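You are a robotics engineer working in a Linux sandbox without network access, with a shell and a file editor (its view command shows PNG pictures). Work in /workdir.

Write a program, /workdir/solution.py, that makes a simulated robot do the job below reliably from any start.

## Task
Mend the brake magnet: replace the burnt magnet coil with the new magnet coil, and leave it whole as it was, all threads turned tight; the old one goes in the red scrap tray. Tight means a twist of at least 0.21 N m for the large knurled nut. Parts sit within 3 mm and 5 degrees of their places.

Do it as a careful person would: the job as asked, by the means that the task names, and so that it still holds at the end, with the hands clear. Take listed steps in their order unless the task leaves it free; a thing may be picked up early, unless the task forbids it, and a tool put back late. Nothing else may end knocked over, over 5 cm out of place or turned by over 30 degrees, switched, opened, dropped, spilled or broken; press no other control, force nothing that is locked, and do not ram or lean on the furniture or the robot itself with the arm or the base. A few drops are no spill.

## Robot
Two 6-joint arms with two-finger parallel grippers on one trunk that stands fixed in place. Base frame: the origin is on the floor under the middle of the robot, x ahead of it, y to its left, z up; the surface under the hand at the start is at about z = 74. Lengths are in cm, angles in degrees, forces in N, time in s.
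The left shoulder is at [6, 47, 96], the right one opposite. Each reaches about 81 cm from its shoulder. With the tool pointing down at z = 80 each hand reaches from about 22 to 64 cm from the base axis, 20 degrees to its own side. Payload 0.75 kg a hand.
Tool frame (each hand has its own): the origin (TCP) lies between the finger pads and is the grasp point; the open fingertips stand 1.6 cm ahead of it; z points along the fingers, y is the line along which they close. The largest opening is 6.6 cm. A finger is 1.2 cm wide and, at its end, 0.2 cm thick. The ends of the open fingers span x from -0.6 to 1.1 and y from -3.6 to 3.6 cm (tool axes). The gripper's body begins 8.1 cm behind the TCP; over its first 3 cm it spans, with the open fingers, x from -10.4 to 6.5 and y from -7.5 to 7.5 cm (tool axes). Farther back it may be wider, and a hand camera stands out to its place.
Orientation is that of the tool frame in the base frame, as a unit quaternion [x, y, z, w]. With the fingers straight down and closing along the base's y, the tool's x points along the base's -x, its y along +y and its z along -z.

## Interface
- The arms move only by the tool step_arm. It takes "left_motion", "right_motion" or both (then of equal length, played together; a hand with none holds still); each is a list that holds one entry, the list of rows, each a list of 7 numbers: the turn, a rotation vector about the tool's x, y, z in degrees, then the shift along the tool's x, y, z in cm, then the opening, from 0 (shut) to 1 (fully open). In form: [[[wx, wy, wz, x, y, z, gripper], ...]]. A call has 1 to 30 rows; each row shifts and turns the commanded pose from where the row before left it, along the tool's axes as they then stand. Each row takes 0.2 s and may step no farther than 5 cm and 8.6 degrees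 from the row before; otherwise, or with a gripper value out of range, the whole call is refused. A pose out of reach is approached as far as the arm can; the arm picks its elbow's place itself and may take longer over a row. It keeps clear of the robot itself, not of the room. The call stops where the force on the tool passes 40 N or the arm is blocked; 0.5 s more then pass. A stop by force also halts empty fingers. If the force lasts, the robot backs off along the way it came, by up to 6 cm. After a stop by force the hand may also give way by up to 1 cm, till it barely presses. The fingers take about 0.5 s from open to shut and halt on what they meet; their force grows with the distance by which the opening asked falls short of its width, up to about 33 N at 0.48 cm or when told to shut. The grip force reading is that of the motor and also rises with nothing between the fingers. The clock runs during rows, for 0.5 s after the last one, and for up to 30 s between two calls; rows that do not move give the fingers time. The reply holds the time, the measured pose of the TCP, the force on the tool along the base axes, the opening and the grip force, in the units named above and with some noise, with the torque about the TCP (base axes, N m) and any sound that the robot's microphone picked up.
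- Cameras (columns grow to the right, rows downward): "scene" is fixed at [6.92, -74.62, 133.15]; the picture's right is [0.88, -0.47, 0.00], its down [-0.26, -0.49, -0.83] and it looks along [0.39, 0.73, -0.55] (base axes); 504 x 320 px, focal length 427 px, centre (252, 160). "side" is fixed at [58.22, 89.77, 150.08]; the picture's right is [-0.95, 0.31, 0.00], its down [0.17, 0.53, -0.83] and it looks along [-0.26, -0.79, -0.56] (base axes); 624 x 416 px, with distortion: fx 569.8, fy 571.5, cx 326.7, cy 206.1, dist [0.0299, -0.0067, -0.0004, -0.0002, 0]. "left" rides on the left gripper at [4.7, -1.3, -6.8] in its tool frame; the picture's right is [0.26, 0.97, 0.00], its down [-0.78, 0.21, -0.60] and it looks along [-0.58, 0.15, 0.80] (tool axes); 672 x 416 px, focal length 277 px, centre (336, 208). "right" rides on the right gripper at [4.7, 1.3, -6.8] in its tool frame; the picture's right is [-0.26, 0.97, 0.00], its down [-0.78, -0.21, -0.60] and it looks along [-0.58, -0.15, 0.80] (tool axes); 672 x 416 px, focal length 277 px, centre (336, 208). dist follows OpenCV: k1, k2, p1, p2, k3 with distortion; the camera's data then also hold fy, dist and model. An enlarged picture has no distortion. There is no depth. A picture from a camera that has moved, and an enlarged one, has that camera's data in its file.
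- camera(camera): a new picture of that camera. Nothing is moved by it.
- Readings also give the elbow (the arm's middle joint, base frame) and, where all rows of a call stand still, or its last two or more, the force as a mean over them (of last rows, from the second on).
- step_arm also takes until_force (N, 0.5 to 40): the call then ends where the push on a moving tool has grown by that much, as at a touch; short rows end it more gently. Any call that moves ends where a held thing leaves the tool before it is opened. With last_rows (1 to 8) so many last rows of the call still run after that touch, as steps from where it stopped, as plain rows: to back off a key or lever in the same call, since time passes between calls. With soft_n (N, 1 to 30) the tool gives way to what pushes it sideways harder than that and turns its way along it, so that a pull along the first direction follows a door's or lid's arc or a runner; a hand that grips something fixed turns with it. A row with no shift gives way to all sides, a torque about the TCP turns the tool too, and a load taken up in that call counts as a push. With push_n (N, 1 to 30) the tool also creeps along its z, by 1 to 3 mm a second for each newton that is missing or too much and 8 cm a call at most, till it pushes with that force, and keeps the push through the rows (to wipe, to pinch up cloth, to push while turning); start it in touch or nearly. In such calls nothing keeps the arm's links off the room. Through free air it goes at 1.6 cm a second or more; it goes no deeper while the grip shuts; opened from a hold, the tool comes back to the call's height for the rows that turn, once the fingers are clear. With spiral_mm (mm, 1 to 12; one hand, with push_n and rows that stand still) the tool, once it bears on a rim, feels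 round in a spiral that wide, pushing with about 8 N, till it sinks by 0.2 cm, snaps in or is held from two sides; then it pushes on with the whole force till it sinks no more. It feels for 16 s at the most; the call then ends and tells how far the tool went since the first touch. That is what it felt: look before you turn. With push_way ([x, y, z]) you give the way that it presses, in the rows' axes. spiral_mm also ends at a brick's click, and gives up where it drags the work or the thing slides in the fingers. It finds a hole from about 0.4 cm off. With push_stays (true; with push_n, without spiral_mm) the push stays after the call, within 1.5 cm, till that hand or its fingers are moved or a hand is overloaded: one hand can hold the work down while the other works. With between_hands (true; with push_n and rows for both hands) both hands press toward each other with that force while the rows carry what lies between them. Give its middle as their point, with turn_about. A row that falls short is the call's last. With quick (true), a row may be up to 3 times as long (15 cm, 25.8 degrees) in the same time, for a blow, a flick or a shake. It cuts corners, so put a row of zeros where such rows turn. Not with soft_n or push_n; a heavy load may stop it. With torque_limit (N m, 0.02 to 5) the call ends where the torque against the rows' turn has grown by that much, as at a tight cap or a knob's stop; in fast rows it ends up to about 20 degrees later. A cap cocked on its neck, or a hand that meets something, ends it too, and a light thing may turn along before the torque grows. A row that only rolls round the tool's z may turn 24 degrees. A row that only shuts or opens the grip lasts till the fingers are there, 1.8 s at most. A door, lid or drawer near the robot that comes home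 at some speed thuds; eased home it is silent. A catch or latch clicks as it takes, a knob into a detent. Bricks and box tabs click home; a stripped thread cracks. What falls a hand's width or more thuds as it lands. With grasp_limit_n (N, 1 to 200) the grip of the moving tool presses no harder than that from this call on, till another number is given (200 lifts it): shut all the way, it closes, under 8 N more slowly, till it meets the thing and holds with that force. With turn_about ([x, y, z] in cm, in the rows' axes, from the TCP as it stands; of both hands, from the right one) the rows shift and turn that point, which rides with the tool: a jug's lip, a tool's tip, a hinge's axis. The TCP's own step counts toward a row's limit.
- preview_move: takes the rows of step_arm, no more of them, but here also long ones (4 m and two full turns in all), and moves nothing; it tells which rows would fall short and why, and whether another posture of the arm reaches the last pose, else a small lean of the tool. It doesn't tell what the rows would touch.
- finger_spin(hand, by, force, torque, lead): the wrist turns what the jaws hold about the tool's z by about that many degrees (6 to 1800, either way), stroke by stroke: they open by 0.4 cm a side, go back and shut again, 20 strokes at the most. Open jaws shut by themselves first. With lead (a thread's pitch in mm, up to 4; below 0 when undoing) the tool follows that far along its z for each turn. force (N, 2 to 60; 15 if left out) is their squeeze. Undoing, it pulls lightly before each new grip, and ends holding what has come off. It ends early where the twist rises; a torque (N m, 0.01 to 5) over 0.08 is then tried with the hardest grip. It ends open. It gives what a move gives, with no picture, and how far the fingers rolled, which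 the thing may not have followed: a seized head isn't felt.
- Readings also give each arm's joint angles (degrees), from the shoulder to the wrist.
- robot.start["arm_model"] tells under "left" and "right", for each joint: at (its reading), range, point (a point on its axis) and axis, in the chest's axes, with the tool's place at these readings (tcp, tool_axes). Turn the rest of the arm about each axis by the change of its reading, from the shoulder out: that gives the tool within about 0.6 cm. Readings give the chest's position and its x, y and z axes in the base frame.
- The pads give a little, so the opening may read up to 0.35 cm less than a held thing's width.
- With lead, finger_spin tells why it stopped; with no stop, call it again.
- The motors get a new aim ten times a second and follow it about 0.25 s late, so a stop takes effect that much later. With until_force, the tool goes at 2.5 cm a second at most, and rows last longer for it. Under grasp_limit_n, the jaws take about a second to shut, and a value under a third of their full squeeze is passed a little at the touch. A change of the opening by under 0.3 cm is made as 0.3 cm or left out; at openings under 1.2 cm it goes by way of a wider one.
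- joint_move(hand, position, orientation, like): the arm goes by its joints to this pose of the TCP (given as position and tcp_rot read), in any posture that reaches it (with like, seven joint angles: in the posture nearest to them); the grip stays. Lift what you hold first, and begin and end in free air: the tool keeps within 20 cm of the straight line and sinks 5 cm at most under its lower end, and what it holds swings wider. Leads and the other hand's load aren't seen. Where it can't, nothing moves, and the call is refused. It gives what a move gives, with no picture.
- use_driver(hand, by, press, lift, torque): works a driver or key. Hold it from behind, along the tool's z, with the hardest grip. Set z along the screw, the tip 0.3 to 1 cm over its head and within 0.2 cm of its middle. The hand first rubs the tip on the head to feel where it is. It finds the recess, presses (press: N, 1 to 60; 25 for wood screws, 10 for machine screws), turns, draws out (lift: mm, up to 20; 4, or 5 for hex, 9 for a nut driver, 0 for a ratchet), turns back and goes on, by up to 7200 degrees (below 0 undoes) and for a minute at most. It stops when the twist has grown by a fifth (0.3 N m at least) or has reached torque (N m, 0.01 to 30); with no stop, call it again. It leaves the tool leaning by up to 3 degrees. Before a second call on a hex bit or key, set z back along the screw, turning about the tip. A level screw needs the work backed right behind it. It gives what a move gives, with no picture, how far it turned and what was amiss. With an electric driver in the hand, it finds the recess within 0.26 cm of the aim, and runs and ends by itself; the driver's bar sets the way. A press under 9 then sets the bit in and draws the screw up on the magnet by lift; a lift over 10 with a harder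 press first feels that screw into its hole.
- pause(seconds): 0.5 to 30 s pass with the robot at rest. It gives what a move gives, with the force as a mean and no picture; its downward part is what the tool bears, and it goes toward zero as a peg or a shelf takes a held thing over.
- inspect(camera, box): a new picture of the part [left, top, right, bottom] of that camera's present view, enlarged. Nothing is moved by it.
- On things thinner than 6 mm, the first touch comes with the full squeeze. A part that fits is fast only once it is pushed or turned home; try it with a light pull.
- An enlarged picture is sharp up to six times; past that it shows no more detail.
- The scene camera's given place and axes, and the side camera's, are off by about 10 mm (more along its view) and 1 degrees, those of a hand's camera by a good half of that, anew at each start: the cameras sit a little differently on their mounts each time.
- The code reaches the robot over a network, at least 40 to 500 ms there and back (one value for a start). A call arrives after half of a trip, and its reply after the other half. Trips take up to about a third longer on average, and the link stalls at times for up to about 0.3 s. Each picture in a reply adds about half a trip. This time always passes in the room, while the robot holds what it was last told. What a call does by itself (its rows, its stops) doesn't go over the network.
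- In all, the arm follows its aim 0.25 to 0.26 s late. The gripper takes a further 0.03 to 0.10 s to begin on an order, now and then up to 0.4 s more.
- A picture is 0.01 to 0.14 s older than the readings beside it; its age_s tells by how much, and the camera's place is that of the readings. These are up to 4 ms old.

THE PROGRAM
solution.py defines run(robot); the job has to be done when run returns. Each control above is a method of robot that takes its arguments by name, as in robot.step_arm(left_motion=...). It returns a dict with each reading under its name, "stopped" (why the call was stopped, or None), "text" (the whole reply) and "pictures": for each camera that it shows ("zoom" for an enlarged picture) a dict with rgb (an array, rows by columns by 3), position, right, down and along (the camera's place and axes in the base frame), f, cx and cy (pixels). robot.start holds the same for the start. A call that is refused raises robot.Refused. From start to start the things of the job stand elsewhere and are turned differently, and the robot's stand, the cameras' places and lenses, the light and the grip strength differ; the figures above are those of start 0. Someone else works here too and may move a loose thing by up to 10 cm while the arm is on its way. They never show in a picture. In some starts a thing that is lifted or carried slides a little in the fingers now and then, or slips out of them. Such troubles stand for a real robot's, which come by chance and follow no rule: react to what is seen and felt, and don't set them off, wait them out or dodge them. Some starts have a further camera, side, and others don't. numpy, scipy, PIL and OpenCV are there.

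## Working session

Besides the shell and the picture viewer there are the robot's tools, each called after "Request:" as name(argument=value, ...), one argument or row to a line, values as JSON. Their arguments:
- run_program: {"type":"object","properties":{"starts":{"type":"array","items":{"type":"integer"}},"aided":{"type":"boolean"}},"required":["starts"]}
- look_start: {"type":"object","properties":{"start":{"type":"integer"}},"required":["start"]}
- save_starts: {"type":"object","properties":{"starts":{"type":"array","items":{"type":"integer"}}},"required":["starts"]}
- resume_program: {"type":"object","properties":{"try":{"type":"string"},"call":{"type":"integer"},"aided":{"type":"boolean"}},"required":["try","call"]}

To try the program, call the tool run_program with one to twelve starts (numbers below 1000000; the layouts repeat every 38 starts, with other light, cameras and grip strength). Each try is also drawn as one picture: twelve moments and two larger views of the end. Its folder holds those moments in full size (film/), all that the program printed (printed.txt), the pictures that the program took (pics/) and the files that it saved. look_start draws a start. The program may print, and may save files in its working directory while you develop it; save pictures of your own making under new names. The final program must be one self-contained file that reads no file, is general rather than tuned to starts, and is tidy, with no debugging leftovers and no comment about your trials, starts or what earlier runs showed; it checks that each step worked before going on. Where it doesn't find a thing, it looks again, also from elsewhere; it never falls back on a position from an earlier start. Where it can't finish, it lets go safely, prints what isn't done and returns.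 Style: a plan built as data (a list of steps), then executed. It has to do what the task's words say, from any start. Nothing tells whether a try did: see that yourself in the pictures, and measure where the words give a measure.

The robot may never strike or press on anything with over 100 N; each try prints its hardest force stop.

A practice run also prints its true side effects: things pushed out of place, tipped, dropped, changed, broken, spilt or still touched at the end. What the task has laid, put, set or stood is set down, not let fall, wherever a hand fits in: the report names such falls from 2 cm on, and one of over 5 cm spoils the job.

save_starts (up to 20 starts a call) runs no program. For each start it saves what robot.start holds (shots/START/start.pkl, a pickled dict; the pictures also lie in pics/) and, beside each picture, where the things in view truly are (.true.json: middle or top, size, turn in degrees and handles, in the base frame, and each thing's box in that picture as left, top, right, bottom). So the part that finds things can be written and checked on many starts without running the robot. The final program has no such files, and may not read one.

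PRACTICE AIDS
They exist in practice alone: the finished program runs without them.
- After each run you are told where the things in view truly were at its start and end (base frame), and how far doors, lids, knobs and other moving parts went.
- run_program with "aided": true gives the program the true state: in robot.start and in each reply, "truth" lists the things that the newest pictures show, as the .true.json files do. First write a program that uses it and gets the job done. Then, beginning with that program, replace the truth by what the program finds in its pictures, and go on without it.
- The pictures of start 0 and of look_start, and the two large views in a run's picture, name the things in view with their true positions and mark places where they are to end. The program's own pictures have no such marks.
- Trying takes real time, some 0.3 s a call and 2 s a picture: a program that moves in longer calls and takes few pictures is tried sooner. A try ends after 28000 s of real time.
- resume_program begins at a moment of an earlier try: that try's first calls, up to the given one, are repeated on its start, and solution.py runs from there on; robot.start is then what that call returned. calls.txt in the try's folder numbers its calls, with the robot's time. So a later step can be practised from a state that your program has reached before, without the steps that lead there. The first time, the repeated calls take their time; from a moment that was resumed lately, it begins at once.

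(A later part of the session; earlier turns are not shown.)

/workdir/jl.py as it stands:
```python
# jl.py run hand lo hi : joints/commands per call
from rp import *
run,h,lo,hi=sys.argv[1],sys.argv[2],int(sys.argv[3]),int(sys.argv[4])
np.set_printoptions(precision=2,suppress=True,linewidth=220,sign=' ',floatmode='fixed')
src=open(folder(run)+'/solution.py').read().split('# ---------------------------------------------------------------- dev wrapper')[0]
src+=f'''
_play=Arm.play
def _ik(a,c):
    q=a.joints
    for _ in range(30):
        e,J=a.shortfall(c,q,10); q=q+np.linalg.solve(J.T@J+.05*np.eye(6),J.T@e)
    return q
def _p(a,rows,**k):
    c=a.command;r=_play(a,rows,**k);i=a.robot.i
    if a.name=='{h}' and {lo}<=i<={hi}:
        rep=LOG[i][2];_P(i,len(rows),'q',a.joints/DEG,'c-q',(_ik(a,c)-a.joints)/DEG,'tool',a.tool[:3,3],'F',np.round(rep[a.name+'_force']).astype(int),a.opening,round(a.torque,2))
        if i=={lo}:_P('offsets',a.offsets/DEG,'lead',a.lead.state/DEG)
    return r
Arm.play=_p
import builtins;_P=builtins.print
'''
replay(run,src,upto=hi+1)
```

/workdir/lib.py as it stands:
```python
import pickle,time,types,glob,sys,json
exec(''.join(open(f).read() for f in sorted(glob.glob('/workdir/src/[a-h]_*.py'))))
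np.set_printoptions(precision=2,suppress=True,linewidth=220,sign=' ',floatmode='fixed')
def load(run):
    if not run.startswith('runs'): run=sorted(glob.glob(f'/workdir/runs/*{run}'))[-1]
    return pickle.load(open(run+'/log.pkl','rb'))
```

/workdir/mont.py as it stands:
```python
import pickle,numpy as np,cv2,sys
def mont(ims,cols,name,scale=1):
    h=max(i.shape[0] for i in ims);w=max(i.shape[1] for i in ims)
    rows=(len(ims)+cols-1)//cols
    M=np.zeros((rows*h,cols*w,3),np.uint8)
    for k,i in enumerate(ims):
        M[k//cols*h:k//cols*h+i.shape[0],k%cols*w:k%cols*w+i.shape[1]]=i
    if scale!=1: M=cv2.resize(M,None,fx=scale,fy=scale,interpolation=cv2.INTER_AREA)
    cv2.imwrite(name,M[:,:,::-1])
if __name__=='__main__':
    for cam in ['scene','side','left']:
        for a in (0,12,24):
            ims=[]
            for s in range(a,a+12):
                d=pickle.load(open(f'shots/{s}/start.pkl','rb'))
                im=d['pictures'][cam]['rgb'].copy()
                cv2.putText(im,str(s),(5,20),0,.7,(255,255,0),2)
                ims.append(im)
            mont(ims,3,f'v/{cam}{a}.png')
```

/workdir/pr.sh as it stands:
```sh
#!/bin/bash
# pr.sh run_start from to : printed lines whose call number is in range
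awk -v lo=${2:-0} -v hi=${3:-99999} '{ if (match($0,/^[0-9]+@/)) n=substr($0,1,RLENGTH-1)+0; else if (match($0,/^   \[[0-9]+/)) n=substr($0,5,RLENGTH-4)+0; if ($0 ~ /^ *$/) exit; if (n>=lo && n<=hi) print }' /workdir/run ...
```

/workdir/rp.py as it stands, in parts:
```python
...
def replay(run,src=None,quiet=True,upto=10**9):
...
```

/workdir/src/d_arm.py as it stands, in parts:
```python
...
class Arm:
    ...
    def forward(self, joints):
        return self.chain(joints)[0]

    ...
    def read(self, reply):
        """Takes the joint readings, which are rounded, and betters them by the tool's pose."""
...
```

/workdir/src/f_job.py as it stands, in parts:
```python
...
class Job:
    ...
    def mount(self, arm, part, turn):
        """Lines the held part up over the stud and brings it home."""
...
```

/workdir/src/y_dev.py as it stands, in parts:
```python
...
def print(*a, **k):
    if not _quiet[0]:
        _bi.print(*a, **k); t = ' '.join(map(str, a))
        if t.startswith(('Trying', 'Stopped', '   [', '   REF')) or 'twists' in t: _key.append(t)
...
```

```bash
cd /workdir && python3 rp.py 023_start17 12 16 && python3 - <<'E'
from rp import *
np.set_printoptions(precision=2,suppress=True,linewidth=200)
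for run in ['023_start17','023_start11','023_start6','023_start18','023_start25','023_start34']:
    ns=replay(run,upto=9)
    seen=set()
    for i,a,v in ns['LOOKS']:
        if a.name in seen: continue
        seen.add(a.name)
        given=ns['inv'](a.forward(a.joints))@v.picture.camera
        print(run,a.name,a.mount[:3,3],'given',given[:3,3],'turn',ns['turn_of'](ns['inv'](given)@a.mount)/ns['DEG'],[round(f.match,2) for i,f in ns['FITS'][(0 if a.name=='left' else 9):][:9]])
E
```

```text
[12, 14, 16]
023_start17 right [ 5.34  1.14 -7.05] given [ 4.77  1.18 -6.82] turn [-0.47 -0.07  0.14] [np.float32(0.56), np.float32(0.99), np.float32(0.99), np.float32(0.99), np.float32(0.98), np.float32(0.98), np.float32(0.98), np.float32(0.67), np.float32(0.64)]
023_start17 left [ 5.2  -1.15 -7.17] given [ 4.81 -1.28 -6.8 ] turn [-0.15  0.19 -0.26] [np.float32(0.98), np.float32(0.98), np.float32(0.98), np.float32(0.98), np.float32(0.98), np.float32(0.98), np.float32(0.98), np.float32(0.64), np.float32(0.45)]
023_start11 right [ 5.55  1.62 -6.92] given [ 4.81  1.3  -6.81] turn [-0.01  0.21 -0.03] [np.float32(0.99), np.float32(0.99), np.float32(0.99), np.float32(0.99), np.float32(0.99), np.float32(0.99), np.float32(0.66), np.float32(0.67), np.float32(0.11)]
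023_start11 left [ 4.09 -1.11 -6.47] given [ 4.74 -1.21 -6.78] turn [-0.07  0.42 -0.34] [np.float32(0.54), np.float32(0.32), np.float32(0.75), np.float32(0.98), np.float32(0.98), np.float32(0.98), np.float32(0.98), np.float32(0.98), np.float32(0.74)]
023_start6 left [ 4.25 -0.77 -6.72] given [ 4.7  -1.29 -6.8 ] turn [ 0.1   0.24 -0.04] [np.float32(0.55), np.float32(0.54), np.float32(0.36), np.float32(0.97), np.float32(0.97), np.float32(0.97), np.float32(0.97), np.float32(0.97), np.float32(0.66)]
023_start6 right [ 5.32  2.11 -7.97] given [ 4.1   1.14 -6.04] turn [-0.17  0.17 -0.05] [np.float32(1.0), np.float32(1.0), np.float32(1.0), np.float32(0.9), np.float32(0.7), np.float32(0.48), np.float32(0.51), np.float32(0.54), np.float32(0.53)]
023_start18 left [ 5.28 -1.78 -7.67] given [ 4.68 -1.26 -6.79] turn [ 0.13 -0.23  0.19] [np.float32(1.0), np.float32(1.0), np.float32(1.0), np.float32(1.0), np.float32(1.0), np.float32(0.82), np.float32(0.58), np.float32(0.49), np.float32(0.56)]
023_start18 right [ 5.8   0.91 -7.17] given [ 4.7   1.3  -6.79] turn [-0.12 -0.18  0.07] [np.float32(0.63), np.float32(1.0), np.float32(1.0), np.float32(1.0), np.float32(1.0), np.float32(1.0), np.float32(0.63), np.float32(0.47), np.float32(0.13)]
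023_start25 right [ 4.93  1.09 -7.66] given [ 4.64  1.27 -6.81] turn [ 0.24 -0.27 -0.02] [np.float32(0.98), np.float32(0.98), np.float32(0.98), np.float32(0.98), np.float32(0.98), np.float32(0.98), np.float32(0.98), np.float32(0.69), np.float32(0.27)]
023_start25 left [ 4.94 -1.38 -7.01] given [ 4.66 -1.29 -6.8 ] turn [ 0.06  0.26 -0.14] [np.float32(0.71), np.float32(0.98), np.float32(0.98), np.float32(0.98), np.float32(0.98), np.float32(0.98), np.float32(0.98), np.float32(0.68), np.float32(0.36)]
023_start34 left [ 4.21 -1.73 -5.6 ] given [ 4.72 -1.27 -6.8 ] turn [-0.18 -0.19 -0.42] [np.float32(0.61), np.float32(0.62), np.float32(0.65), np.float32(0.65), np.float32(0.99), np.float32(0.99), np.float32(0.99), np.float32(0.99), np.float32(0.99)]
023_start34 right [ 4.96  1.72 -7.16] given [ 4.68  1.29 -6.86] turn [ 0.02 -0.06 -0.41] [np.float32(0.8), np.float32(0.99), np.float32(0.99), np.float32(0.99), np.float32(0.99), np.float32(0.99), np.float32(0.69), np.float32(0.69), np.float32(0.5)]
```

View /workdir/v/a.png

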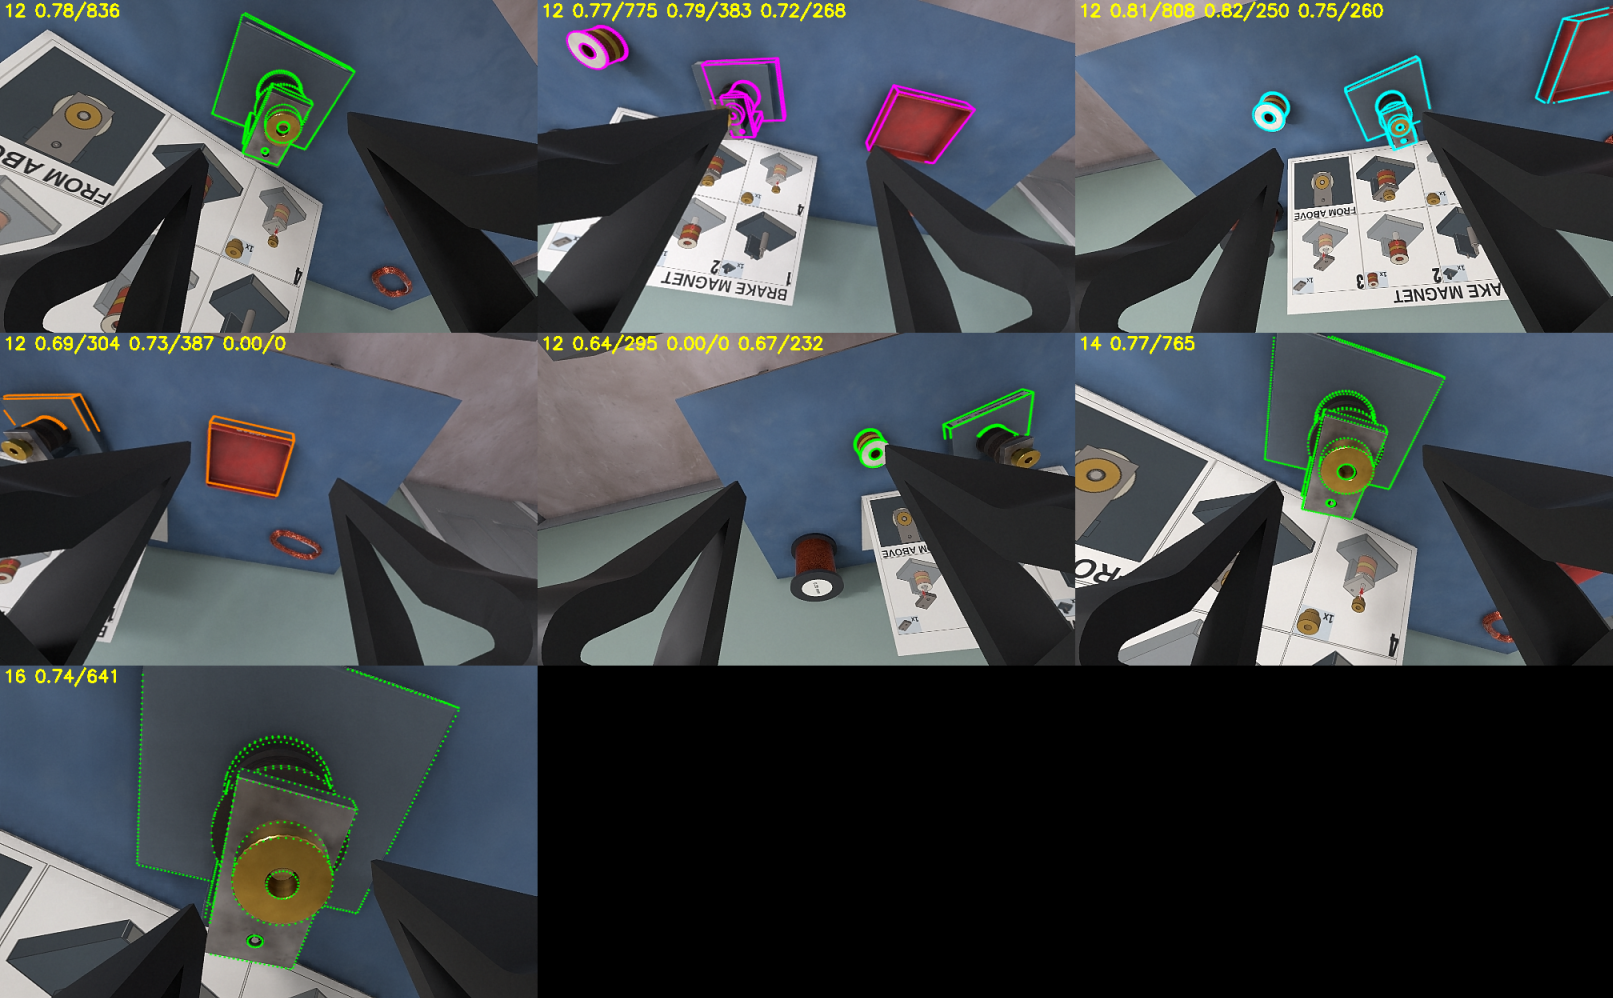

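```bash
cd /workdir && echo 25; ./pr.sh 023_start25 0 215 170
```

```text
25
9@14 spot magnet frame True [ 47.35  10.65] 26.1 T[47.1, 9.4, 78.7] -69.0 0
11@20 spot magnet frame True [ 48.3    9.58] 27.4 T[47.1, 9.4, 78.7] -69.0 0
11@20 spot scrap tray True [ 44.11  32.98] -177.5 T[44.5, 32.0, 75.5] -90.0 0
11@20 confirm scrap tray r 0 m0.00/0.00/0 [ 45.96  32.86] -177.3 T[44.5, 32.0, 75.5] -90.0 0
11@20 spot new coil True [52.68 -6.07] -0.0 T[52.0, -7.2, 76.5] 126.0 0
11@20 confirm new coil l 0 m0.53/0.00/38 [52.68 -6.07] -0.0 T[52.0, -7.2, 76.5] 126.0 0
11@20 confirm new coil l 0 m0.00/0.00/0 [52.58 -6.06] -0.0 T[52.0, -7.2, 76.5] 126.0 0
11@20 confirm new coil r 0 m0.00/0.00/0 [52.58 -6.06] -0.0 T[52.0, -7.2, 76.5] 126.0 0
Done: look over the bench
11@20 plan ===== knurled nut > bench left lean 0 turn 300 [ 33.  19.]
13@30 confirm magnet frame l 1 m0.72/0.72/684 [ 47.94   8.89] 23.7 T[47.1, 9.4, 78.7] -69.0 0
15@32 confirm magnet frame l 1 m0.70/0.70/607 [ 47.88   8.91] 23.8 T[47.1, 9.4, 78.7] -69.0 0
40@105 comes_off False z 85.51
45@116 comes_off False z 85.49
49@126 comes_off False z 85.66
53@136 comes_off False z 85.63
59@149 comes_off False z 85.67
66@162 comes_off False z 85.92
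   [68 step_arm t=168.9] stopped in row 8 (left hand): the held thing left the tool; the commanded pose is now the  []
Trying again, because the nut is not in the fingers
71@172 spot magnet frame True [ 47.8    8.68] 23.4 T[47.1, 9.4, 78.7] -69.0 0
71@172 plan ===== knurled nut > bench left lean 0 turn 300 [ 34.  19.]
73@178 confirm magnet frame l 1 m0.66/0.66/540 [ 47.78   8.79] 23.9 T[47.1, 9.4, 78.7] -69.0 0
75@180 confirm magnet frame l 1 m0.48/0.48/624 [ 47.75   8.77] 24.1 T[47.1, 9.4, 78.7] -69.0 0
101@253 comes_off True z 86.96
104@260 check_hold m0.60/0.60/76 [ 0.01 -0.    2.19] [-0.01 -0.   -0.09] [-0.24  0.42  0.  ] rel [-8.17 14.84  3.57] tilt 0.7 yaw -9.1 T[33.3, 19.6, 78.5] 176.0 2
106@262 lower True to 0.00 rel [-8.3  14.98  0.09] tilt 0.1 yaw -9.2
109@266 confirm knurled nut l 1 m0.64/0.64/105 [ 34.05  19.03] 14.8 T[33.1, 19.6, 75.0] 176.0 0
Done: take off the nut
109@266 plan ===== yoke plate > bench left lean 0 turn 0 [ 36.  48.]
111@270 confirm magnet frame l 1 m0.81/0.81/526 [ 47.65   8.66] 23.7 T[47.1, 9.4, 78.7] -69.0 0
113@272 confirm magnet frame l 1 m0.66/0.66/458 [ 47.75   8.55] 23.7 T[47.1, 9.4, 78.7] -69.0 0
118@282 check_hold m0.66/0.66/174 [ 1.39 -0.01  1.89] [ 0.01 -0.01 -0.01] [-0.35  2.66  0.19] rel [  5.01  40.67   3.34] tilt 2.2 yaw -68.6 T[35.6, 47.2, 77.6] -138.0 3
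121@286 lower True to 0.00 rel [  5.16  40.79   0.09] tilt 0.3 yaw -68.6
124@289 confirm yoke plate l 1 m0.65/0.65/189 [ 35.95  47.77] -45.1 T[35.7, 47.3, 74.5] -138.0 0
Done: take off the yoke plate
124@289 plan ===== burnt coil > scrap tray left lean 0 turn -25 
126@294 confirm magnet frame l 1 m0.74/0.74/652 [ 47.87   8.98] 23.8 T[47.1, 9.4, 78.7] -69.0 0
128@296 confirm magnet frame l 1 m0.66/0.66/487 [ 47.93   8.97] 23.9 T[47.1, 9.4, 78.7] -69.0 0
   [132 step_arm t=302.2] stopped in row 9 (left hand): the held thing left the tool; the commanded pose is now the  []
Trying again, because the left arm was stopped
136@307 spot burnt coil False 
138@311 spot burnt coil False 
140@313 spot burnt coil False 
142@316 spot burnt coil False 
145@322 spot burnt coil False 
147@325 spot burnt coil False 
150@329 spot burnt coil True [ 48.06  12.04] -0.0 T[47.0, 9.4, 78.7] -78.0 0
150@329 plan ===== burnt coil > scrap tray left lean 0 turn 300 
153@335 confirm burnt coil l 0 m0.26/0.26/239 [ 48.06  12.04] -0.0 T[47.0, 9.4, 78.7] -78.0 0
153@335 spot burnt coil False 
155@339 spot burnt coil False 
157@341 spot burnt coil False 
159@344 spot burnt coil False 
162@350 spot burnt coil False 
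164@352 spot burnt coil False 
167@357 spot burnt coil False 
169@360 spot burnt coil False 
172@365 spot burnt coil False 
174@368 spot burnt coil True [ 72.54 -48.36] 0.0 T[47.0, 9.4, 78.7] -78.0 0
174@368 plan ===== burnt coil > bench right lean 30 turn 0 [38. -5.]
177@377 confirm burnt coil r 0 m0.08/0.00/167 [ 72.54 -48.36] 0.0 T[47.0, 9.4, 78.7] -78.0 0
177@377 spot burnt coil False 
179@382 spot burnt coil False 
181@384 spot burnt coil False 
183@387 spot burnt coil True [ 49.04   9.4 ] -0.0 T[47.0, 9.4, 78.7] -78.0 0
183@387 plan ===== burnt coil > scrap tray left lean 0 turn 0 
185@390 confirm burnt coil l 1 m0.41/0.41/199 [ 48.3    8.97] -0.0 T[47.0, 9.4, 78.7] -78.0 0
187@392 confirm burnt coil l 0 m0.25/0.25/222 [ 48.3    8.97] -0.0 T[47.0, 9.4, 78.7] -78.0 0
Trying again, because the burnt coil is not where it was
190@396 spot burnt coil False 
192@400 spot burnt coil False 
194@402 spot burnt coil False 
196@405 spot burnt coil False 
199@411 spot burnt coil True [ 49.14   9.41] -0.0 T[47.0, 9.4, 78.7] -78.0 0
199@411 plan ===== burnt coil > scrap tray left lean 0 turn 0 
201@414 confirm burnt coil l 0 m0.37/0.37/200 [ 49.14   9.41] -0.0 T[47.0, 9.4, 78.7] -78.0 0
201@414 spot burnt coil False 
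203@419 spot burnt coil False 
205@421 spot burnt coil False 
207@425 spot burnt coil False 
210@431 spot burnt coil False 
212@434 spot burnt coil False 
215@438 spot burnt coil False 
```

```bash
cd /workdir && echo 18; ./pr.sh 023_start18 0 100 170
```

```text
18
9@14 spot magnet frame True [ 41.88 -10.43] -0.7 T[42.3, -10.2, 78.7] -91.0 0
11@20 spot magnet frame True [ 42.14 -10.37] -0.2 T[42.3, -10.2, 78.7] -91.0 0
11@20 confirm magnet frame l 0 m0.27/0.27/731 [ 42.16 -10.28] -0.1 T[42.3, -10.2, 78.7] -91.0 0
11@20 confirm magnet frame l 0 m0.16/0.16/738 [ 42.18 -10.04] -1.4 T[42.3, -10.2, 78.7] -91.0 0
11@20 spot scrap tray True [ 41.74  14.68] -2.3 T[39.5, 22.0, 75.5] -90.0 0
11@20 confirm scrap tray r 0 m0.21/0.00/463 [ 41.74  14.68] -2.3 T[39.5, 22.0, 75.5] -90.0 0
11@20 confirm scrap tray r 0 m0.22/0.22/72 [ 41.94  14.55] -1.9 T[39.5, 22.0, 75.5] -90.0 0
11@20 spot new coil True [ 39.55   6.22] -0.0 T[39.8, 6.4, 76.5] 71.0 0
11@20 confirm new coil l 0 m0.15/0.00/242 [ 39.52   6.17] -0.0 T[39.8, 6.4, 76.5] 71.0 0
11@20 confirm new coil l 0 m0.19/0.00/264 [ 39.54   6.48] -0.0 T[39.8, 6.4, 76.5] 71.0 0
Done: look over the bench
11@20 plan ===== knurled nut > bench right lean 0 turn 45 [ 35. -26.]
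13@34 confirm magnet frame r 1 m0.71/0.71/792 [ 42.27 -10.36] -0.2 T[42.3, -10.2, 78.7] -91.0 0
15@36 confirm magnet frame r 1 m0.70/0.70/649 [ 42.26 -10.37] -0.3 T[42.3, -10.2, 78.7] -91.0 0
39@110 comes_off True z 86.55
42@118 check_hold m0.67/0.67/75 [ 0.03  0.    2.15] [-0.03  0.   -0.05] [ 0.11  1.5  -0.  ] rel [ -7.24 -15.69   3.56] tilt 1.0 yaw 30.5 T[35.0, -25.9, 78.5] 51.0 1
44@121 lower True to 0.00 rel [ -7.13 -15.57   0.05] tilt 0.3 yaw 30.6
47@125 confirm knurled nut r 1 m0.63/0.63/106 [ 35.06 -25.92] 30.3 T[35.1, -25.8, 75.0] 51.0 0
Done: take off the nut
47@125 plan ===== yoke plate > bench right lean 0 turn 0 [ 43. -33.]
49@129 confirm magnet frame r 1 m0.79/0.79/601 [ 42.32 -10.32] -0.4 T[42.3, -10.2, 78.7] -91.0 0
51@131 confirm magnet frame r 1 m0.76/0.76/482 [ 42.28 -10.37] -0.2 T[42.3, -10.2, 78.7] -91.0 0
57@141 check_hold m0.69/0.69/173 [ 1.47 -0.01  1.85] [-0.07 -0.01  0.03] [ 0.14 -0.43  0.06] rel [  0.72 -22.47   3.53] tilt 0.3 yaw -44.8 T[44.0, -33.8, 78.0] -135.0 0
59@144 lower True to 0.00 rel [  0.97 -22.38   0.01] tilt 0.5 yaw -44.6
62@148 confirm yoke plate r 1 m0.71/0.71/189 [ 43.12 -32.77] -44.9 T[44.2, -33.7, 74.5] -135.0 0
Done: take off the yoke plate
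62@148 plan ===== burnt coil > bench right lean 0 turn 25 [ 36.   0.]
64@153 confirm magnet frame r 1 m0.70/0.70/698 [ 42.25 -10.29] -0.3 T[42.3, -10.2, 78.7] -91.0 0
66@155 confirm magnet frame r 1 m0.62/0.62/587 [ 42.25 -10.36] -0.2 T[42.3, -10.2, 78.7] -91.0 0
71@165 check_hold m0.55/0.55/201 [-0.07 -0.    4.2 ] [ 0.07 -0.    0.1 ] [ 0.06 -1.63  0.  ] rel [-6.26 10.47  3.94] tilt 2.1 yaw 75.4 T[36.0, 0.2, 80.4] -40.0 1
73@168 lower True to 0.00 rel [-6.2  10.37  0.07] tilt 0.1 yaw 75.2
76@172 confirm burnt coil r 1 m0.63/0.63/225 [ 36.1    0.01] 75.0 T[36.1, 0.2, 76.5] -40.0 0
76@172 plan ===== burnt coil > scrap tray left lean 0 turn 165 
79@181 confirm burnt coil l 0 m0.17/0.17/243 [ 36.1    0.01] 75.0 T[36.1, 0.2, 76.5] -40.0 0
79@181 spot burnt coil False 
81@186 spot burnt coil False 
83@188 spot burnt coil True [35.87 -0.  ] -0.0 T[36.1, 0.2, 76.5] -40.0 0
83@188 plan ===== burnt coil > scrap tray left lean 0 turn 345 
85@193 confirm burnt coil l 0 m0.26/0.00/245 [35.87 -0.  ] -0.0 T[36.1, 0.2, 76.5] -40.0 0
85@193 spot burnt coil False 
87@197 spot burnt coil False 
89@199 spot burnt coil True [35.85 -0.13] -0.0 T[36.1, 0.2, 76.5] -40.0 0
89@199 plan ===== burnt coil > scrap tray left lean 0 turn 345 
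91@203 confirm burnt coil l 0 m0.24/0.24/227 [35.85 -0.13] -0.0 T[36.1, 0.2, 76.5] -40.0 0
91@203 spot burnt coil False 
93@208 spot burnt coil False 
95@210 spot burnt coil True [35.73 -0.15] -0.0 T[36.1, 0.2, 76.5] -40.0 0
95@210 plan ===== burnt coil > scrap tray left lean 0 turn 345 
97@214 confirm burnt coil l 0 m0.26/0.26/227 [35.73 -0.15] -0.0 T[36.1, 0.2, 76.5] -40.0 0
97@214 spot burnt coil False 
99@218 spot burnt coil False 
```

```bash
cd /workdir && python3 jl.py 023_start25 left 15 101 | cut -c1-150
```

```text
16 9 q [  42.22   50.25   46.27   -1.41   86.43 -153.26] c-q [ 0.03 -0.57  1.11  0.07 -0.82 -0.61] tool [ 47.98   8.84  87.39] F [ 0  0  1] 4.29 0.04
17 3 q [  42.21   50.92   50.55   -1.52   81.14 -152.88] c-q [ 0.14 -0.17  1.30  0.01 -0.72 -0.07] tool [ 47.95   8.93  84.52] F [ 3 -1  3] 4.29 0.01
18 16 q [ 42.25  50.87  50.60  -1.56  81.03 156.38] c-q [ 0.09 -0.12  1.23  0.09 -0.61  0.65] tool [ 47.95   8.90  84.54] F [-8  7  3] 3.1 -0.05
19 16 q [  42.19   51.12   51.09   -1.54   80.83 -153.24] c-q [ 0.16 -0.37  0.75  0.03 -0.40 -0.32] tool [ 47.84   9.07  84.04] F [-3  4 -1] 4.32 0.02
20 2 q [  42.19   51.19   50.74   -1.47   81.19 -153.37] c-q [ 0.18 -1.46  0.31  0.20 -0.32  0.34] tool [ 47.84   9.04  84.15] F [-2  2 -4] 4.32 -0.03
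21 2 q [  42.22   51.24   50.03   -1.53   81.76 -153.35] c-q [ 0.18 -1.78  0.94  0.14 -0.86  0.38] tool [ 47.91   8.96  84.46] F [-2  2 -3] 4.32 -0.04
22 16 q [ 42.25  51.07  50.10  -1.53  81.48 156.46] c-q [ 0.13 -1.60  0.86  0.18 -0.58  0.55] tool [ 47.96   8.87  84.60] F [ 6 -5  0] 2.97 -0.02
23 16 q [  42.34   50.97   50.17   -1.53   81.50 -153.57] c-q [ 0.06 -1.51  0.80  0.14 -0.60 -0.08] tool [ 47.89   8.82  84.66] F [ 3 -3 -2] 4.39 -0.0
24 16 q [ 42.31  50.84  50.22  -1.66  81.58 155.88] c-q [ 0.08 -1.38  0.74  0.31 -0.68  0.45] tool [ 47.92   8.89  84.76] F [ 7 -5  0] 3.1 -0.03
25 16 q [  42.31   50.81   50.05   -1.43   81.68 -153.40] c-q [ 0.09 -1.35  0.93  0.04 -0.78 -0.34] tool [ 47.91   8.80  84.88] F [ 7 -6 -2] 4.39 -0.0
26 16 q [ 42.36  50.70  50.03  -1.61  81.43 155.41] c-q [ 0.02 -1.24  0.94  0.26 -0.53  0.84] tool [ 48.00   8.73  85.00] F [ 0 -1  1] 2.97 -0.02
27 16 q [  42.33   50.69   49.90   -1.47   81.71 -153.36] c-q [ 0.07 -1.23  1.07  0.09 -0.81  0.01] tool [ 47.96   8.74  85.08] F [-3  4 -1] 4.39 0.0
28 2 q [  42.20   50.58   50.56   -1.31   81.61 -153.63] c-q [ 0.00 -1.50  1.09 -0.08 -0.32  0.18] tool [ 47.84   8.96  84.84] F [10 -9 -2] 4.39 0.02
29 16 q [ 42.20  50.49  50.53  -1.54  81.62 155.90] c-q [-0.01 -1.41  1.11  0.19 -0.32  0.63] tool [ 47.91   9.00  84.95] F [ 1 -1  0] 3.1 -0.04
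30 16 q [  42.20   50.46   50.58   -1.48   82.03 -153.83] c-q [-0.01 -1.38  1.07  0.08 -0.74  0.25] tool [ 47.77   9.08  84.96] F [ 6 -4 -1] 4.39 -0.0
31 2 q [  42.24   50.41   50.56   -1.41   81.88 -153.93] c-q [ 0.18 -0.80  0.07  0.00 -0.62  0.45] tool [ 47.79   8.99  85.02] F [-6  5 -2] 4.39 -0.02
32 16 q [ 42.23  50.47  50.04  -1.64  82.23 155.51] c-q [ 0.19 -0.86  0.58  0.27 -0.96  0.99] tool [ 47.92   9.00  85.22] F [-6  5  1] 3.07 -0.05
33 16 q [  42.33   50.44   49.64   -1.45   81.68 -153.25] c-q [ 0.10 -0.83  0.99  0.05 -0.41  0.06] tool [ 48.09   8.62  85.47] F [ 8 -6  1] 4.36 0.02
34 2 q [  42.37   50.39   50.47   -1.55   81.94 -153.44] c-q [-0.14 -1.42  0.75  0.13 -0.18  0.22] tool [ 47.75   8.92  85.08] F [ 6 -6 -2] 4.36 0.0
35 16 q [ 42.22  50.30  50.36  -1.56  81.86 155.76] c-q [ 0.00 -1.33  0.86  0.19 -0.10  1.00] tool [ 47.92   8.97  85.23] F [ 2 -1  1] 2.97 0.01
36 16 q [  42.23   50.26   50.37   -1.57   82.31 -153.01] c-q [-0.00 -1.30  0.86  0.15 -0.55 -0.19] tool [ 47.80   9.06  85.26] F [-4  3 -2] 4.39 0.0
37 2 q [  42.34   50.31   49.97   -1.46   82.43 -153.26] c-q [ 0.08 -0.15  0.20  0.15 -0.42  0.51] tool [ 47.80   8.87  85.42] F [-6  6  0] 4.39 0.02
38 16 q [ 42.16  50.69  49.22  -1.46  83.07 156.64] c-q [ 0.24 -0.54  0.95  0.19 -1.06  0.60] tool [ 47.94   8.98  85.43] F [-2  1  3] 3.1 -0.04
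39 2 q [ 42.15  50.82  48.30  -1.31  84.15 156.69] c-q [ 0.03 -1.91  0.46 -0.11 -0.41  0.19] tool [ 47.90   8.96  85.78] F [-2  2 -5] 3.1 -0.04
40 2 q [ 42.17  50.65  49.15  -1.47  83.18 156.49] c-q [ 0.02 -1.39  1.12 -0.06 -0.76  0.28] tool [ 47.94   8.98  85.51] F [11 -8 -1] 3.1 0.02
41 16 q [  42.15   50.58   49.53   -1.48   83.03 -154.03] c-q [ 0.04 -1.33  0.75 -0.08 -0.62  0.09] tool [ 47.87   9.06  85.38] F [-4  3 -2] 4.32 -0.0
42 2 q [  42.19   50.53   49.65   -1.51   82.70 -154.11] c-q [ 0.20 -1.69  1.20  0.08 -0.81  0.54] tool [ 47.91   8.99  85.37] F [ 11 -10  -1] 4.32 -0
43 16 q [ 42.17  50.32  50.03  -1.45  82.24 155.43] c-q [ 0.21 -1.48  0.80  0.06 -0.34  0.98] tool [ 47.93   8.97  85.38] F [ 3 -2  0] 3.04 -0.0
44 2 q [ 42.19  50.42  49.27  -1.39  83.22 155.42] c-q [ 0.03 -1.96  0.36 -0.03 -0.35  0.31] tool [ 47.88   8.97  85.67] F [-2  1 -5] 3.04 0.04
45 2 q [ 42.20  50.24  49.97  -1.46  82.27 155.46] c-q [ 0.01 -1.43  1.15 -0.06 -0.73  0.27] tool [ 47.94   8.93  85.49] F [ 5 -5 -1] 3.0 0.03
46 16 q [  42.21   50.24   50.19   -1.63   82.23 -153.95] c-q [ 0.01 -1.43  0.93  0.07 -0.69 -0.01] tool [ 47.91   9.02  85.37] F [-6  4 -2] 4.39 0.02
47 16 q [ 42.20  50.08  50.32  -1.59  81.99 155.39] c-q [ 0.01 -1.27  0.79  0.06 -0.44  0.64] tool [ 47.95   8.98  85.47] F [ 9 -8  0] 3.1 0.02
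48 2 q [ 42.22  50.15  49.55  -1.53  83.01 155.38] c-q [ 0.02 -1.93  0.36 -0.03 -0.38  0.30] tool [ 47.90   8.97  85.79] F [ 7 -7 -3] 3.1 -0.01
49 2 q [ 42.23  50.00  50.10  -1.59  82.31 155.41] c-q [ 0.01 -1.43  1.29 -0.08 -1.01  0.28] tool [ 47.93   8.96  85.66] F [ 9 -9 -1] 3.1 -0.02
50 16 q [  42.24   49.98   50.53   -1.75   81.82 -154.12] c-q [ 0.02 -1.41  0.87  0.04 -0.53  0.19] tool [ 47.95   9.00  85.46] F [ 0  0 -2] 4.39 0.01
51 16 q [ 42.24  49.84  50.77  -1.63  81.56 155.03] c-q [ 0.01 -1.27  0.62 -0.04 -0.27  1.03] tool [ 47.93   8.97  85.47] F [ 9 -8  0] 3.07 -0.01
52 2 q [ 42.26  49.88  50.03  -1.58  82.56 154.86] c-q [ 0.02 -1.90  0.32 -0.02 -0.36  0.46] tool [ 47.88   8.96  85.81] F [ 6 -6 -5] 3.07 0.03
53 2 q [ 42.26  49.82  50.50  -1.62  81.93 154.88] c-q [ 0.02 -1.48  1.34 -0.10 -1.05  0.57] tool [ 47.91   8.95  85.63] F [  9 -10  -1] 3.07 -0.0
54 16 q [  42.24   49.68   51.19   -1.84   81.13 -153.72] c-q [ 0.05 -1.34  0.65  0.09 -0.25  0.09] tool [ 47.98   9.02  85.41] F [ 6 -6 -1] 4.36 -0.0
55 2 q [  42.29   50.00   49.99   -1.48   82.32 -154.12] c-q [ 0.01  0.01  0.05  0.14 -0.09  0.53] tool [ 47.90   8.85  85.72] F [-12  11  -1] 4.36 -0
56 16 q [ 42.22  50.45  49.18  -1.43  83.04 155.20] c-q [ 0.07 -0.44  0.85  0.14 -0.81  1.19] tool [ 47.94   8.89  85.68] F [ 1 -1  5] 3.0 -0.06
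57 2 q [ 42.21  50.52  48.36  -1.39  84.07 155.26] c-q [ 0.07 -1.86  0.32 -0.00 -0.30  0.33] tool [ 47.92   8.90  86.04] F [-1  0 -5] 3.0 -0.04
58 2 q [ 42.22  50.42  47.56  -1.36  85.15 154.98] c-q [ 0.06 -2.09  0.21 -0.15 -0.14  0.52] tool [ 47.89   8.90  86.56] F [ 1  0 -6] 3.0 -0.0
59 3 q [ 42.20  50.21  49.68  -1.45  82.67 155.03] c-q [ 0.08  0.09  0.52 -0.05 -0.26  0.66] tool [ 47.93   8.93  85.67] F [ 5 -4  6] 3.0 0.04
60 16 q [  42.23   50.57   49.66   -1.56   82.98 -153.71] c-q [ 0.07 -0.28  0.55  0.02 -0.56  0.15] tool [ 47.82   9.05  85.33] F [-3  2  2] 4.39 0.03
61 2 q [  42.27   50.55   49.98   -1.50   82.37 -153.78] c-q [ 0.16 -1.76  0.78  0.18 -0.36  0.49] tool [ 47.83   8.95  85.18] F [ 5 -3 -3] 4.39 -0.02
62 2 q [  42.31   50.54   49.89   -1.51   82.47 -153.86] c-q [ 0.01 -1.86  0.03  0.08 -0.09  0.67] tool [ 47.81   8.92  85.23] F [ 1  0 -4] 4.39 0.01
63 2 q [  42.34   50.56   49.47   -1.56   82.77 -153.83] c-q [-0.11 -1.96  0.40  0.11 -0.34  0.71] tool [ 47.86   8.86  85.43] F [ 1  0 -4] 4.39 -0.01
64 16 q [ 42.26  50.45  49.04  -1.53  83.09 155.76] c-q [-0.04 -1.85  0.82  0.12 -0.66  1.10] tool [ 47.97   8.86  85.76] F [ 9 -7 -2] 3.1 0.0
65 2 q [ 42.23  50.40  48.57  -1.51  83.75 155.78] c-q [ 0.07 -2.00 -0.06  0.01  0.15  0.48] tool [ 47.97   8.89  86.05] F [ 1 -1 -7] 3.1 0.02
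66 3 q [ 42.20  50.25  49.12  -1.48  83.01 155.70] c-q [ 0.10 -0.13  0.95 -0.03 -0.46  0.56] tool [ 48.02   8.87  85.92] F [ 2 -2  2] 3.1 0.02
67 16 q [  42.23   50.51   49.06   -1.47   83.11 -153.83] c-q [ 0.08 -0.40  1.01 -0.07 -0.57  0.17] tool [ 47.95   8.88  85.68] F [-7  6  0] 4.32 0.01
68 16 q [ 40.12  50.55  49.07  -2.32  83.65 -38.99] c-q [   2.18   -0.43    1.00    0.81   -1.10 -164.69] tool [ 49.38  10.79  85.65] F [-6  5 -1] 0.0
69 6 q [ 40.13  48.94  41.29  -2.30  92.73 -39.19] c-q [-0.06 -1.19 -0.65 -0.04  0.26  0.09] tool [ 49.41  10.75  91.30] F [ 1  0 -5] 0.0 0.03
70 4 q [ 40.16  45.49  35.13  -2.35  98.83 -39.33] c-q [-0.06 -1.15 -0.52  0.01  0.17  0.09] tool [ 49.25  10.87  97.92] F [ 6 -5 -3] 0.0 -0.01
72 8 q [42.54 44.16 53.32 -1.76 84.74  6.76] c-q [ 0.07  0.74  0.45  0.30 -0.47  0.24] tool [ 46.77   9.69  89.69] F [ 2 -1  4] 0.0 -0.0
74 3 q [42.37 49.31 47.42 -1.71 85.62  7.05] c-q [-0.12  0.68 -0.52 -0.01  0.14  0.32] tool [ 47.84   8.76  87.74] F [-12  11  -2] 4.79 -0.03
76 10 q [  42.31   49.30   47.48   -1.76   85.32 -153.67] c-q [-0.06  0.61 -0.44  0.01  0.29 -0.11] tool [ 47.93   8.78  87.72] F [ 0 -1  2] 4.36 -0.0
77 3 q [  42.42   50.65   50.74   -1.95   80.80 -153.53] c-q [ 0.17  0.72  0.34 -0.01 -0.11  0.34] tool [ 47.88   8.78  84.70] F [ 2  0  3] 4.36 0.03
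78 16 q [ 42.42  50.71  50.85  -2.07  80.68 156.08] c-q [ 0.16  0.67  0.22  0.15  0.00  0.72] tool [ 47.89   8.83  84.58] F [ 2 -1  4] 2.94 -0.01
79 16 q [  42.49   50.89   51.26   -2.01   80.42 -153.31] c-q [ 0.10  0.48 -0.18  0.05  0.26 -0.02] tool [ 47.74   8.84  84.19] F [-2  2  1] 4.32 0.01
80 2 q [  42.47   51.00   50.74   -1.86   80.83 -153.24] c-q [ 0.03 -1.19 -0.63  0.17  0.42  0.11] tool [ 47.76   8.77  84.35] F [ 1  0 -4] 4.32 -0.01
81 2 q [  42.51   50.94   50.63   -1.94   81.06 -153.20] c-q [ 0.00 -1.21 -0.56  0.14  0.27 -0.04] tool [ 47.74   8.78  84.47] F [ 0 -1 -5] 4.32 -0.03
82 16 q [ 42.43  50.79  50.33  -1.92  81.34 155.89] c-q [ 0.07 -1.05 -0.27  0.16 -0.00  0.86] tool [ 47.84   8.79  84.77] F [ 8 -8 -4] 2.77 0.02
83 16 q [  42.45   50.62   50.30   -1.92   81.15 -153.04] c-q [ 0.06 -0.89 -0.22  0.12  0.18 -0.18] tool [ 47.91   8.69  84.96] F [ 2 -1 -3] 4.36 0.05
84 2 q [  42.49   50.60   50.64   -1.94   81.39 -153.12] c-q [ 0.14  0.60  0.22  0.14  0.14  0.39] tool [ 47.72   8.83  84.80] F [ 3 -2  2] 4.36 -0.01
85 16 q [ 42.36  50.65  50.76  -2.00  81.16 156.56] c-q [ 0.25  0.55  0.10  0.24  0.37  0.70] tool [ 47.83   8.93  84.69] F [ 4 -4  6] 2.97 -0.01
86 16 q [  42.59   50.76   51.20   -1.93   81.11 -153.10] c-q [ 0.03  0.43 -0.33  0.14  0.42 -0.27] tool [ 47.51   8.87  84.35] F [-6  6  1] 4.36 -0.0
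87 2 q [  42.57   50.72   50.44   -1.91   81.34 -153.27] c-q [-0.18 -1.16 -0.63  0.22  0.35  0.13] tool [ 47.72   8.71  84.78] F [ 0  0 -5] 4.36 -0.05
88 16 q [ 42.39  50.55  50.35  -1.94  81.44 156.26] c-q [-0.02 -0.99 -0.54  0.28  0.25  0.58] tool [ 47.87   8.82  84.99] F [ 3 -4  0] 3.0 0.02
89 16 q [  42.40   50.42   50.13   -1.76   81.58 -153.26] c-q [-0.01 -0.86 -0.32  0.07  0.12 -0.24] tool [ 47.88   8.72  85.24] F [-1  2 -4] 4.39 0.03
90 16 q [ 42.42  50.32  50.16  -1.66  81.48 155.72] c-q [-0.05 -0.75 -0.35  0.01  0.21  0.77] tool [ 47.87   8.65  85.32] F [ 8 -7  0] 3.04 0.02
91 16 q [  42.31   50.19   50.26   -1.72   81.33 -153.33] c-q [ 0.07 -0.64 -0.44  0.03  0.36 -0.03] tool [ 47.98   8.72  85.40] F [ 8 -9 -2] 4.36 0.01
92 2 q [  42.59   50.23   50.12   -2.07   81.68 -152.91] c-q [ 0.00  0.76 -0.55  0.17  0.43  0.12] tool [ 47.82   8.65  85.43] F [-7  6  0] 4.36 -0.06
93 2 q [  42.39   50.17   50.66   -1.74   81.67 -153.16] c-q [-0.06  0.90 -0.20  0.12  0.48  0.07] tool [ 47.72   8.87  85.22] F [ 0  0  1] 4.36 0.01
94 16 q [ 42.26  50.36  50.33  -1.76  82.10 155.99] c-q [ 0.06  0.71  0.12  0.17  0.06  0.91] tool [ 47.78   9.00  85.19] F [ 0  1  3] 3.1 0.01
95 16 q [  42.28   50.55   50.78   -1.78   81.74 -153.13] c-q [ 0.05  0.52 -0.32  0.16  0.42 -0.07] tool [ 47.69   9.06  84.77] F [ 5 -4  2] 4.39 0.03
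96 2 q [  42.53   50.58   49.97   -1.94   82.06 -153.20] c-q [ 0.05 -1.12 -0.65  0.07  0.33  0.58] tool [ 47.73   8.75  85.16] F [ 0 -1 -4] 4.39 -0.01
97 16 q [ 42.44  50.43  49.61  -2.01  82.43 156.61] c-q [ 0.13 -0.97 -0.30  0.18 -0.03  0.75] tool [ 47.85   8.80  85.49] F [ 2 -3 -4] 2.97 -0.0
98 16 q [  42.51   50.24   49.84   -1.94   82.16 -153.24] c-q [ 0.08 -0.78 -0.52  0.07  0.23 -0.07] tool [ 47.81   8.71  85.57] F [-2  1 -3] 4.39 0.03
99 16 q [ 42.42  50.15  49.59  -1.85  82.45 155.82] c-q [ 0.16 -0.69 -0.27  0.02 -0.05  0.86] tool [ 47.87   8.74  85.78] F [ 5 -6  0] 3.1 0.01
100 2 q [ 42.46  50.06  48.81  -1.91  83.53 156.00] c-q [-0.07 -1.22 -0.68  0.19  0.32  0.06] tool [ 47.84   8.75  86.28] F [ 0  0 -6] 3.1 -0.0
101 2 q [ 42.46  49.89  47.82  -1.91  84.73 155.96] c-q [-0.19 -1.36 -0.63  0.28  0.38 -0.02] tool [ 47.85   8.73  86.96] F [ 1 -1 -6] 3.1 0.06
```

```bash
cd /workdir && python3 rp.py 023_start25 15 75
```

```text
[15, 71, 73, 75]
```

View /workdir/v/a.png

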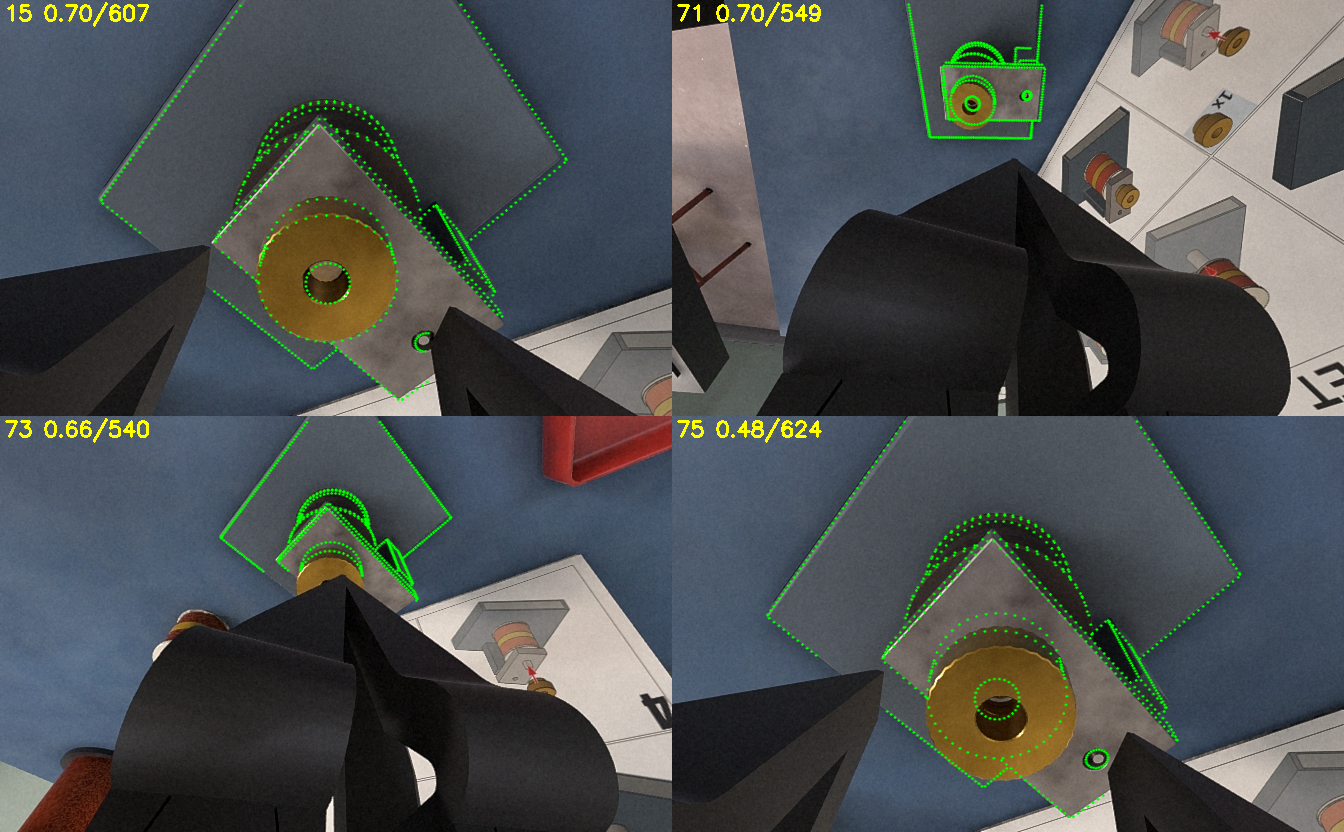

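```bash
cd /workdir && cat > t25.py <<'E'
from lib import *
import re
for run in sorted(glob.glob('runs/01[0-9]*_start*')+glob.glob('runs/02*_start*')):
    try: log=load(run); txt=open(run+'/printed.txt').read()
    except Exception: continue
    for m in re.finditer(r'^(\d+)@\d+ comes_off (\w+)',txt,re.M):
        i=int(m.group(1));j=i
        h='left' if 'left_motion' in log[i][1] else 'right'
        while abs(np.array(log[j][1][h+'_motion'][0])[:,2].sum())<100: j-=1
        z0=log[j][2][h+'_position'][2];out=[]
        c=0
        for k in range(j+1,i+1):
            rows=np.array(log[k][1][h+'_motion'][0]);c-=rows[:,5].sum();r=log[k][2]
            out.append(f'c{c:5.2f} z{r[h+"_position"][2]-z0:5.2f} F{r[h+"_force"][2]:4.0f}')
        print(run[5:],i,m.group(2)[0],'el',round(log[j][2][h+'_joint angles'][3]),f'F0 {log[j][2][h+"_force"][2]:3.0f} |',' | '.join(out))
E
python3 t25.py
```

```text
012_start3 30 F el 82 F0   4 | c 2.05 z 0.03 F -19
012_start3 35 F el 82 F0   7 | c 2.40 z 0.03 F -18
012_start3 39 F el 82 F0   6 | c 2.35 z 0.03 F -16
012_start3 43 F el 82 F0   9 | c 2.34 z 0.13 F -18
012_start3 47 T el 82 F0   4 | c 2.14 z 0.42 F  -6
014_start3 31 F el 82 F0   5 | c 2.25 z 0.02 F -18
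014_start3 35 F el 82 F0   7 | c 2.43 z 0.02 F -18
014_start3 39 F el 82 F0   9 | c 2.51 z 0.02 F -18
014_start3 43 F el 82 F0  11 | c 2.55 z 0.04 F -19
014_start3 47 T el 81 F0   5 | c 2.49 z 0.59 F  -6
017_start3 28 F el 82 F0   2 | c 1.87 z 0.07 F -19
017_start3 32 F el 82 F0   8 | c 2.55 z 0.15 F -19
017_start3 36 F el 82 F0   9 | c 2.62 z 0.03 F -18
017_start3 40 F el 82 F0   9 | c 2.44 z 0.06 F -18
017_start3 44 T el 81 F0   3 | c 2.37 z 0.65 F  -5
017_start3 191 F el 81 F0   3 | c 2.63 z 0.13 F -19
017_start35 28 F el 28 F0  -0 | c 0.89 z 0.00 F  -1
017_start35 31 T el 29 F0  -3 | c 1.76 z 0.40 F -21
018_start0 42 T el 67 F0   3 | c 2.23 z 0.60 F  -5 | c 3.03 z 1.15 F  -5
018_start0 177 F el 69 F0  -0 | c 2.65 z 0.05 F -19 | c 0.76 z 0.02 F   3
018_start35 59 T el 30 F0  -2 | c 1.55 z 0.73 F  -6 | c 1.86 z 1.35 F  -5
018_start35 244 T el 29 F0   6 | c 2.61 z 0.96 F  -6 | c 2.89 z 1.45 F  -3
018_start35 260 F el 30 F0   6 | c 2.91 z 0.02 F -16 | c 1.86 z 0.00 F  -0
018_start9 44 T el 44 F0  -3 | c 1.33 z 0.87 F  -3 | c 2.13 z 1.23 F  -6
018_start9 251 F el 28 F0   2 | c 1.61 z 0.01 F  -6 | c-0.29 z 0.00 F  -3
023_start11 78 F el 34 F0  -1 | c 1.72 z 0.20 F  -3 | c 0.33 z 0.45 F  -1
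023_start17 52 F el 35 F0   5 | c 2.06 z 0.48 F  -1 | c 2.85 z 0.44 F  -6 | c 0.73 z-0.03 F  -5
023_start17 57 F el 35 F0   0 | c 2.28 z 0.20 F  -7 | c 1.24 z 0.03 F  -3
023_start17 64 F el 35 F0   5 | c 1.82 z 0.27 F  -2 | c-0.03 z 0.08 F  -0
023_start17 69 F el 35 F0  -3 | c 0.92 z 0.03 F  -4 | c 0.22 z 0.19 F  -3
023_start18 39 T el 71 F0   0 | c 2.06 z 0.55 F  -4 | c 2.86 z 1.02 F  -6
023_start25 40 F el 49 F0   3 | c 1.94 z 0.35 F  -5 | c 0.82 z 0.08 F  -1
023_start25 45 F el 50 F0  -0 | c 0.99 z 0.30 F  -5 | c-0.11 z 0.11 F  -1
023_start25 49 F el 50 F0  -0 | c 1.20 z 0.33 F  -3 | c 0.09 z 0.19 F  -1
023_start25 53 F el 51 F0   0 | c 1.11 z 0.34 F  -5 | c 0.00 z 0.16 F  -1
023_start25 59 F el 49 F0   5 | c 2.02 z 0.36 F  -5 | c 2.82 z 0.88 F  -6 | c-0.36 z-0.02 F   6
023_start25 66 F el 49 F0  -2 | c 0.91 z 0.30 F  -7 | c-1.58 z 0.16 F   2
023_start25 101 T el 50 F0   0 | c 1.22 z 0.50 F  -6 | c 2.02 z 1.18 F  -6
023_start34 41 T el 85 F0   1 | c 0.73 z 0.56 F  -6 | c 1.53 z 1.38 F  -5
023_start34 199 F el 85 F0   8 | c 2.63 z 0.01 F -20 | c 1.06 z 0.00 F   1
023_start6 39 T el 98 F0  -0 | c 1.54 z 0.47 F  -5 | c 2.34 z 1.22 F  -7
023_start6 174 F el 96 F0   4 | c 2.08 z 0.14 F -20 | c-0.01 z 0.11 F   7
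```

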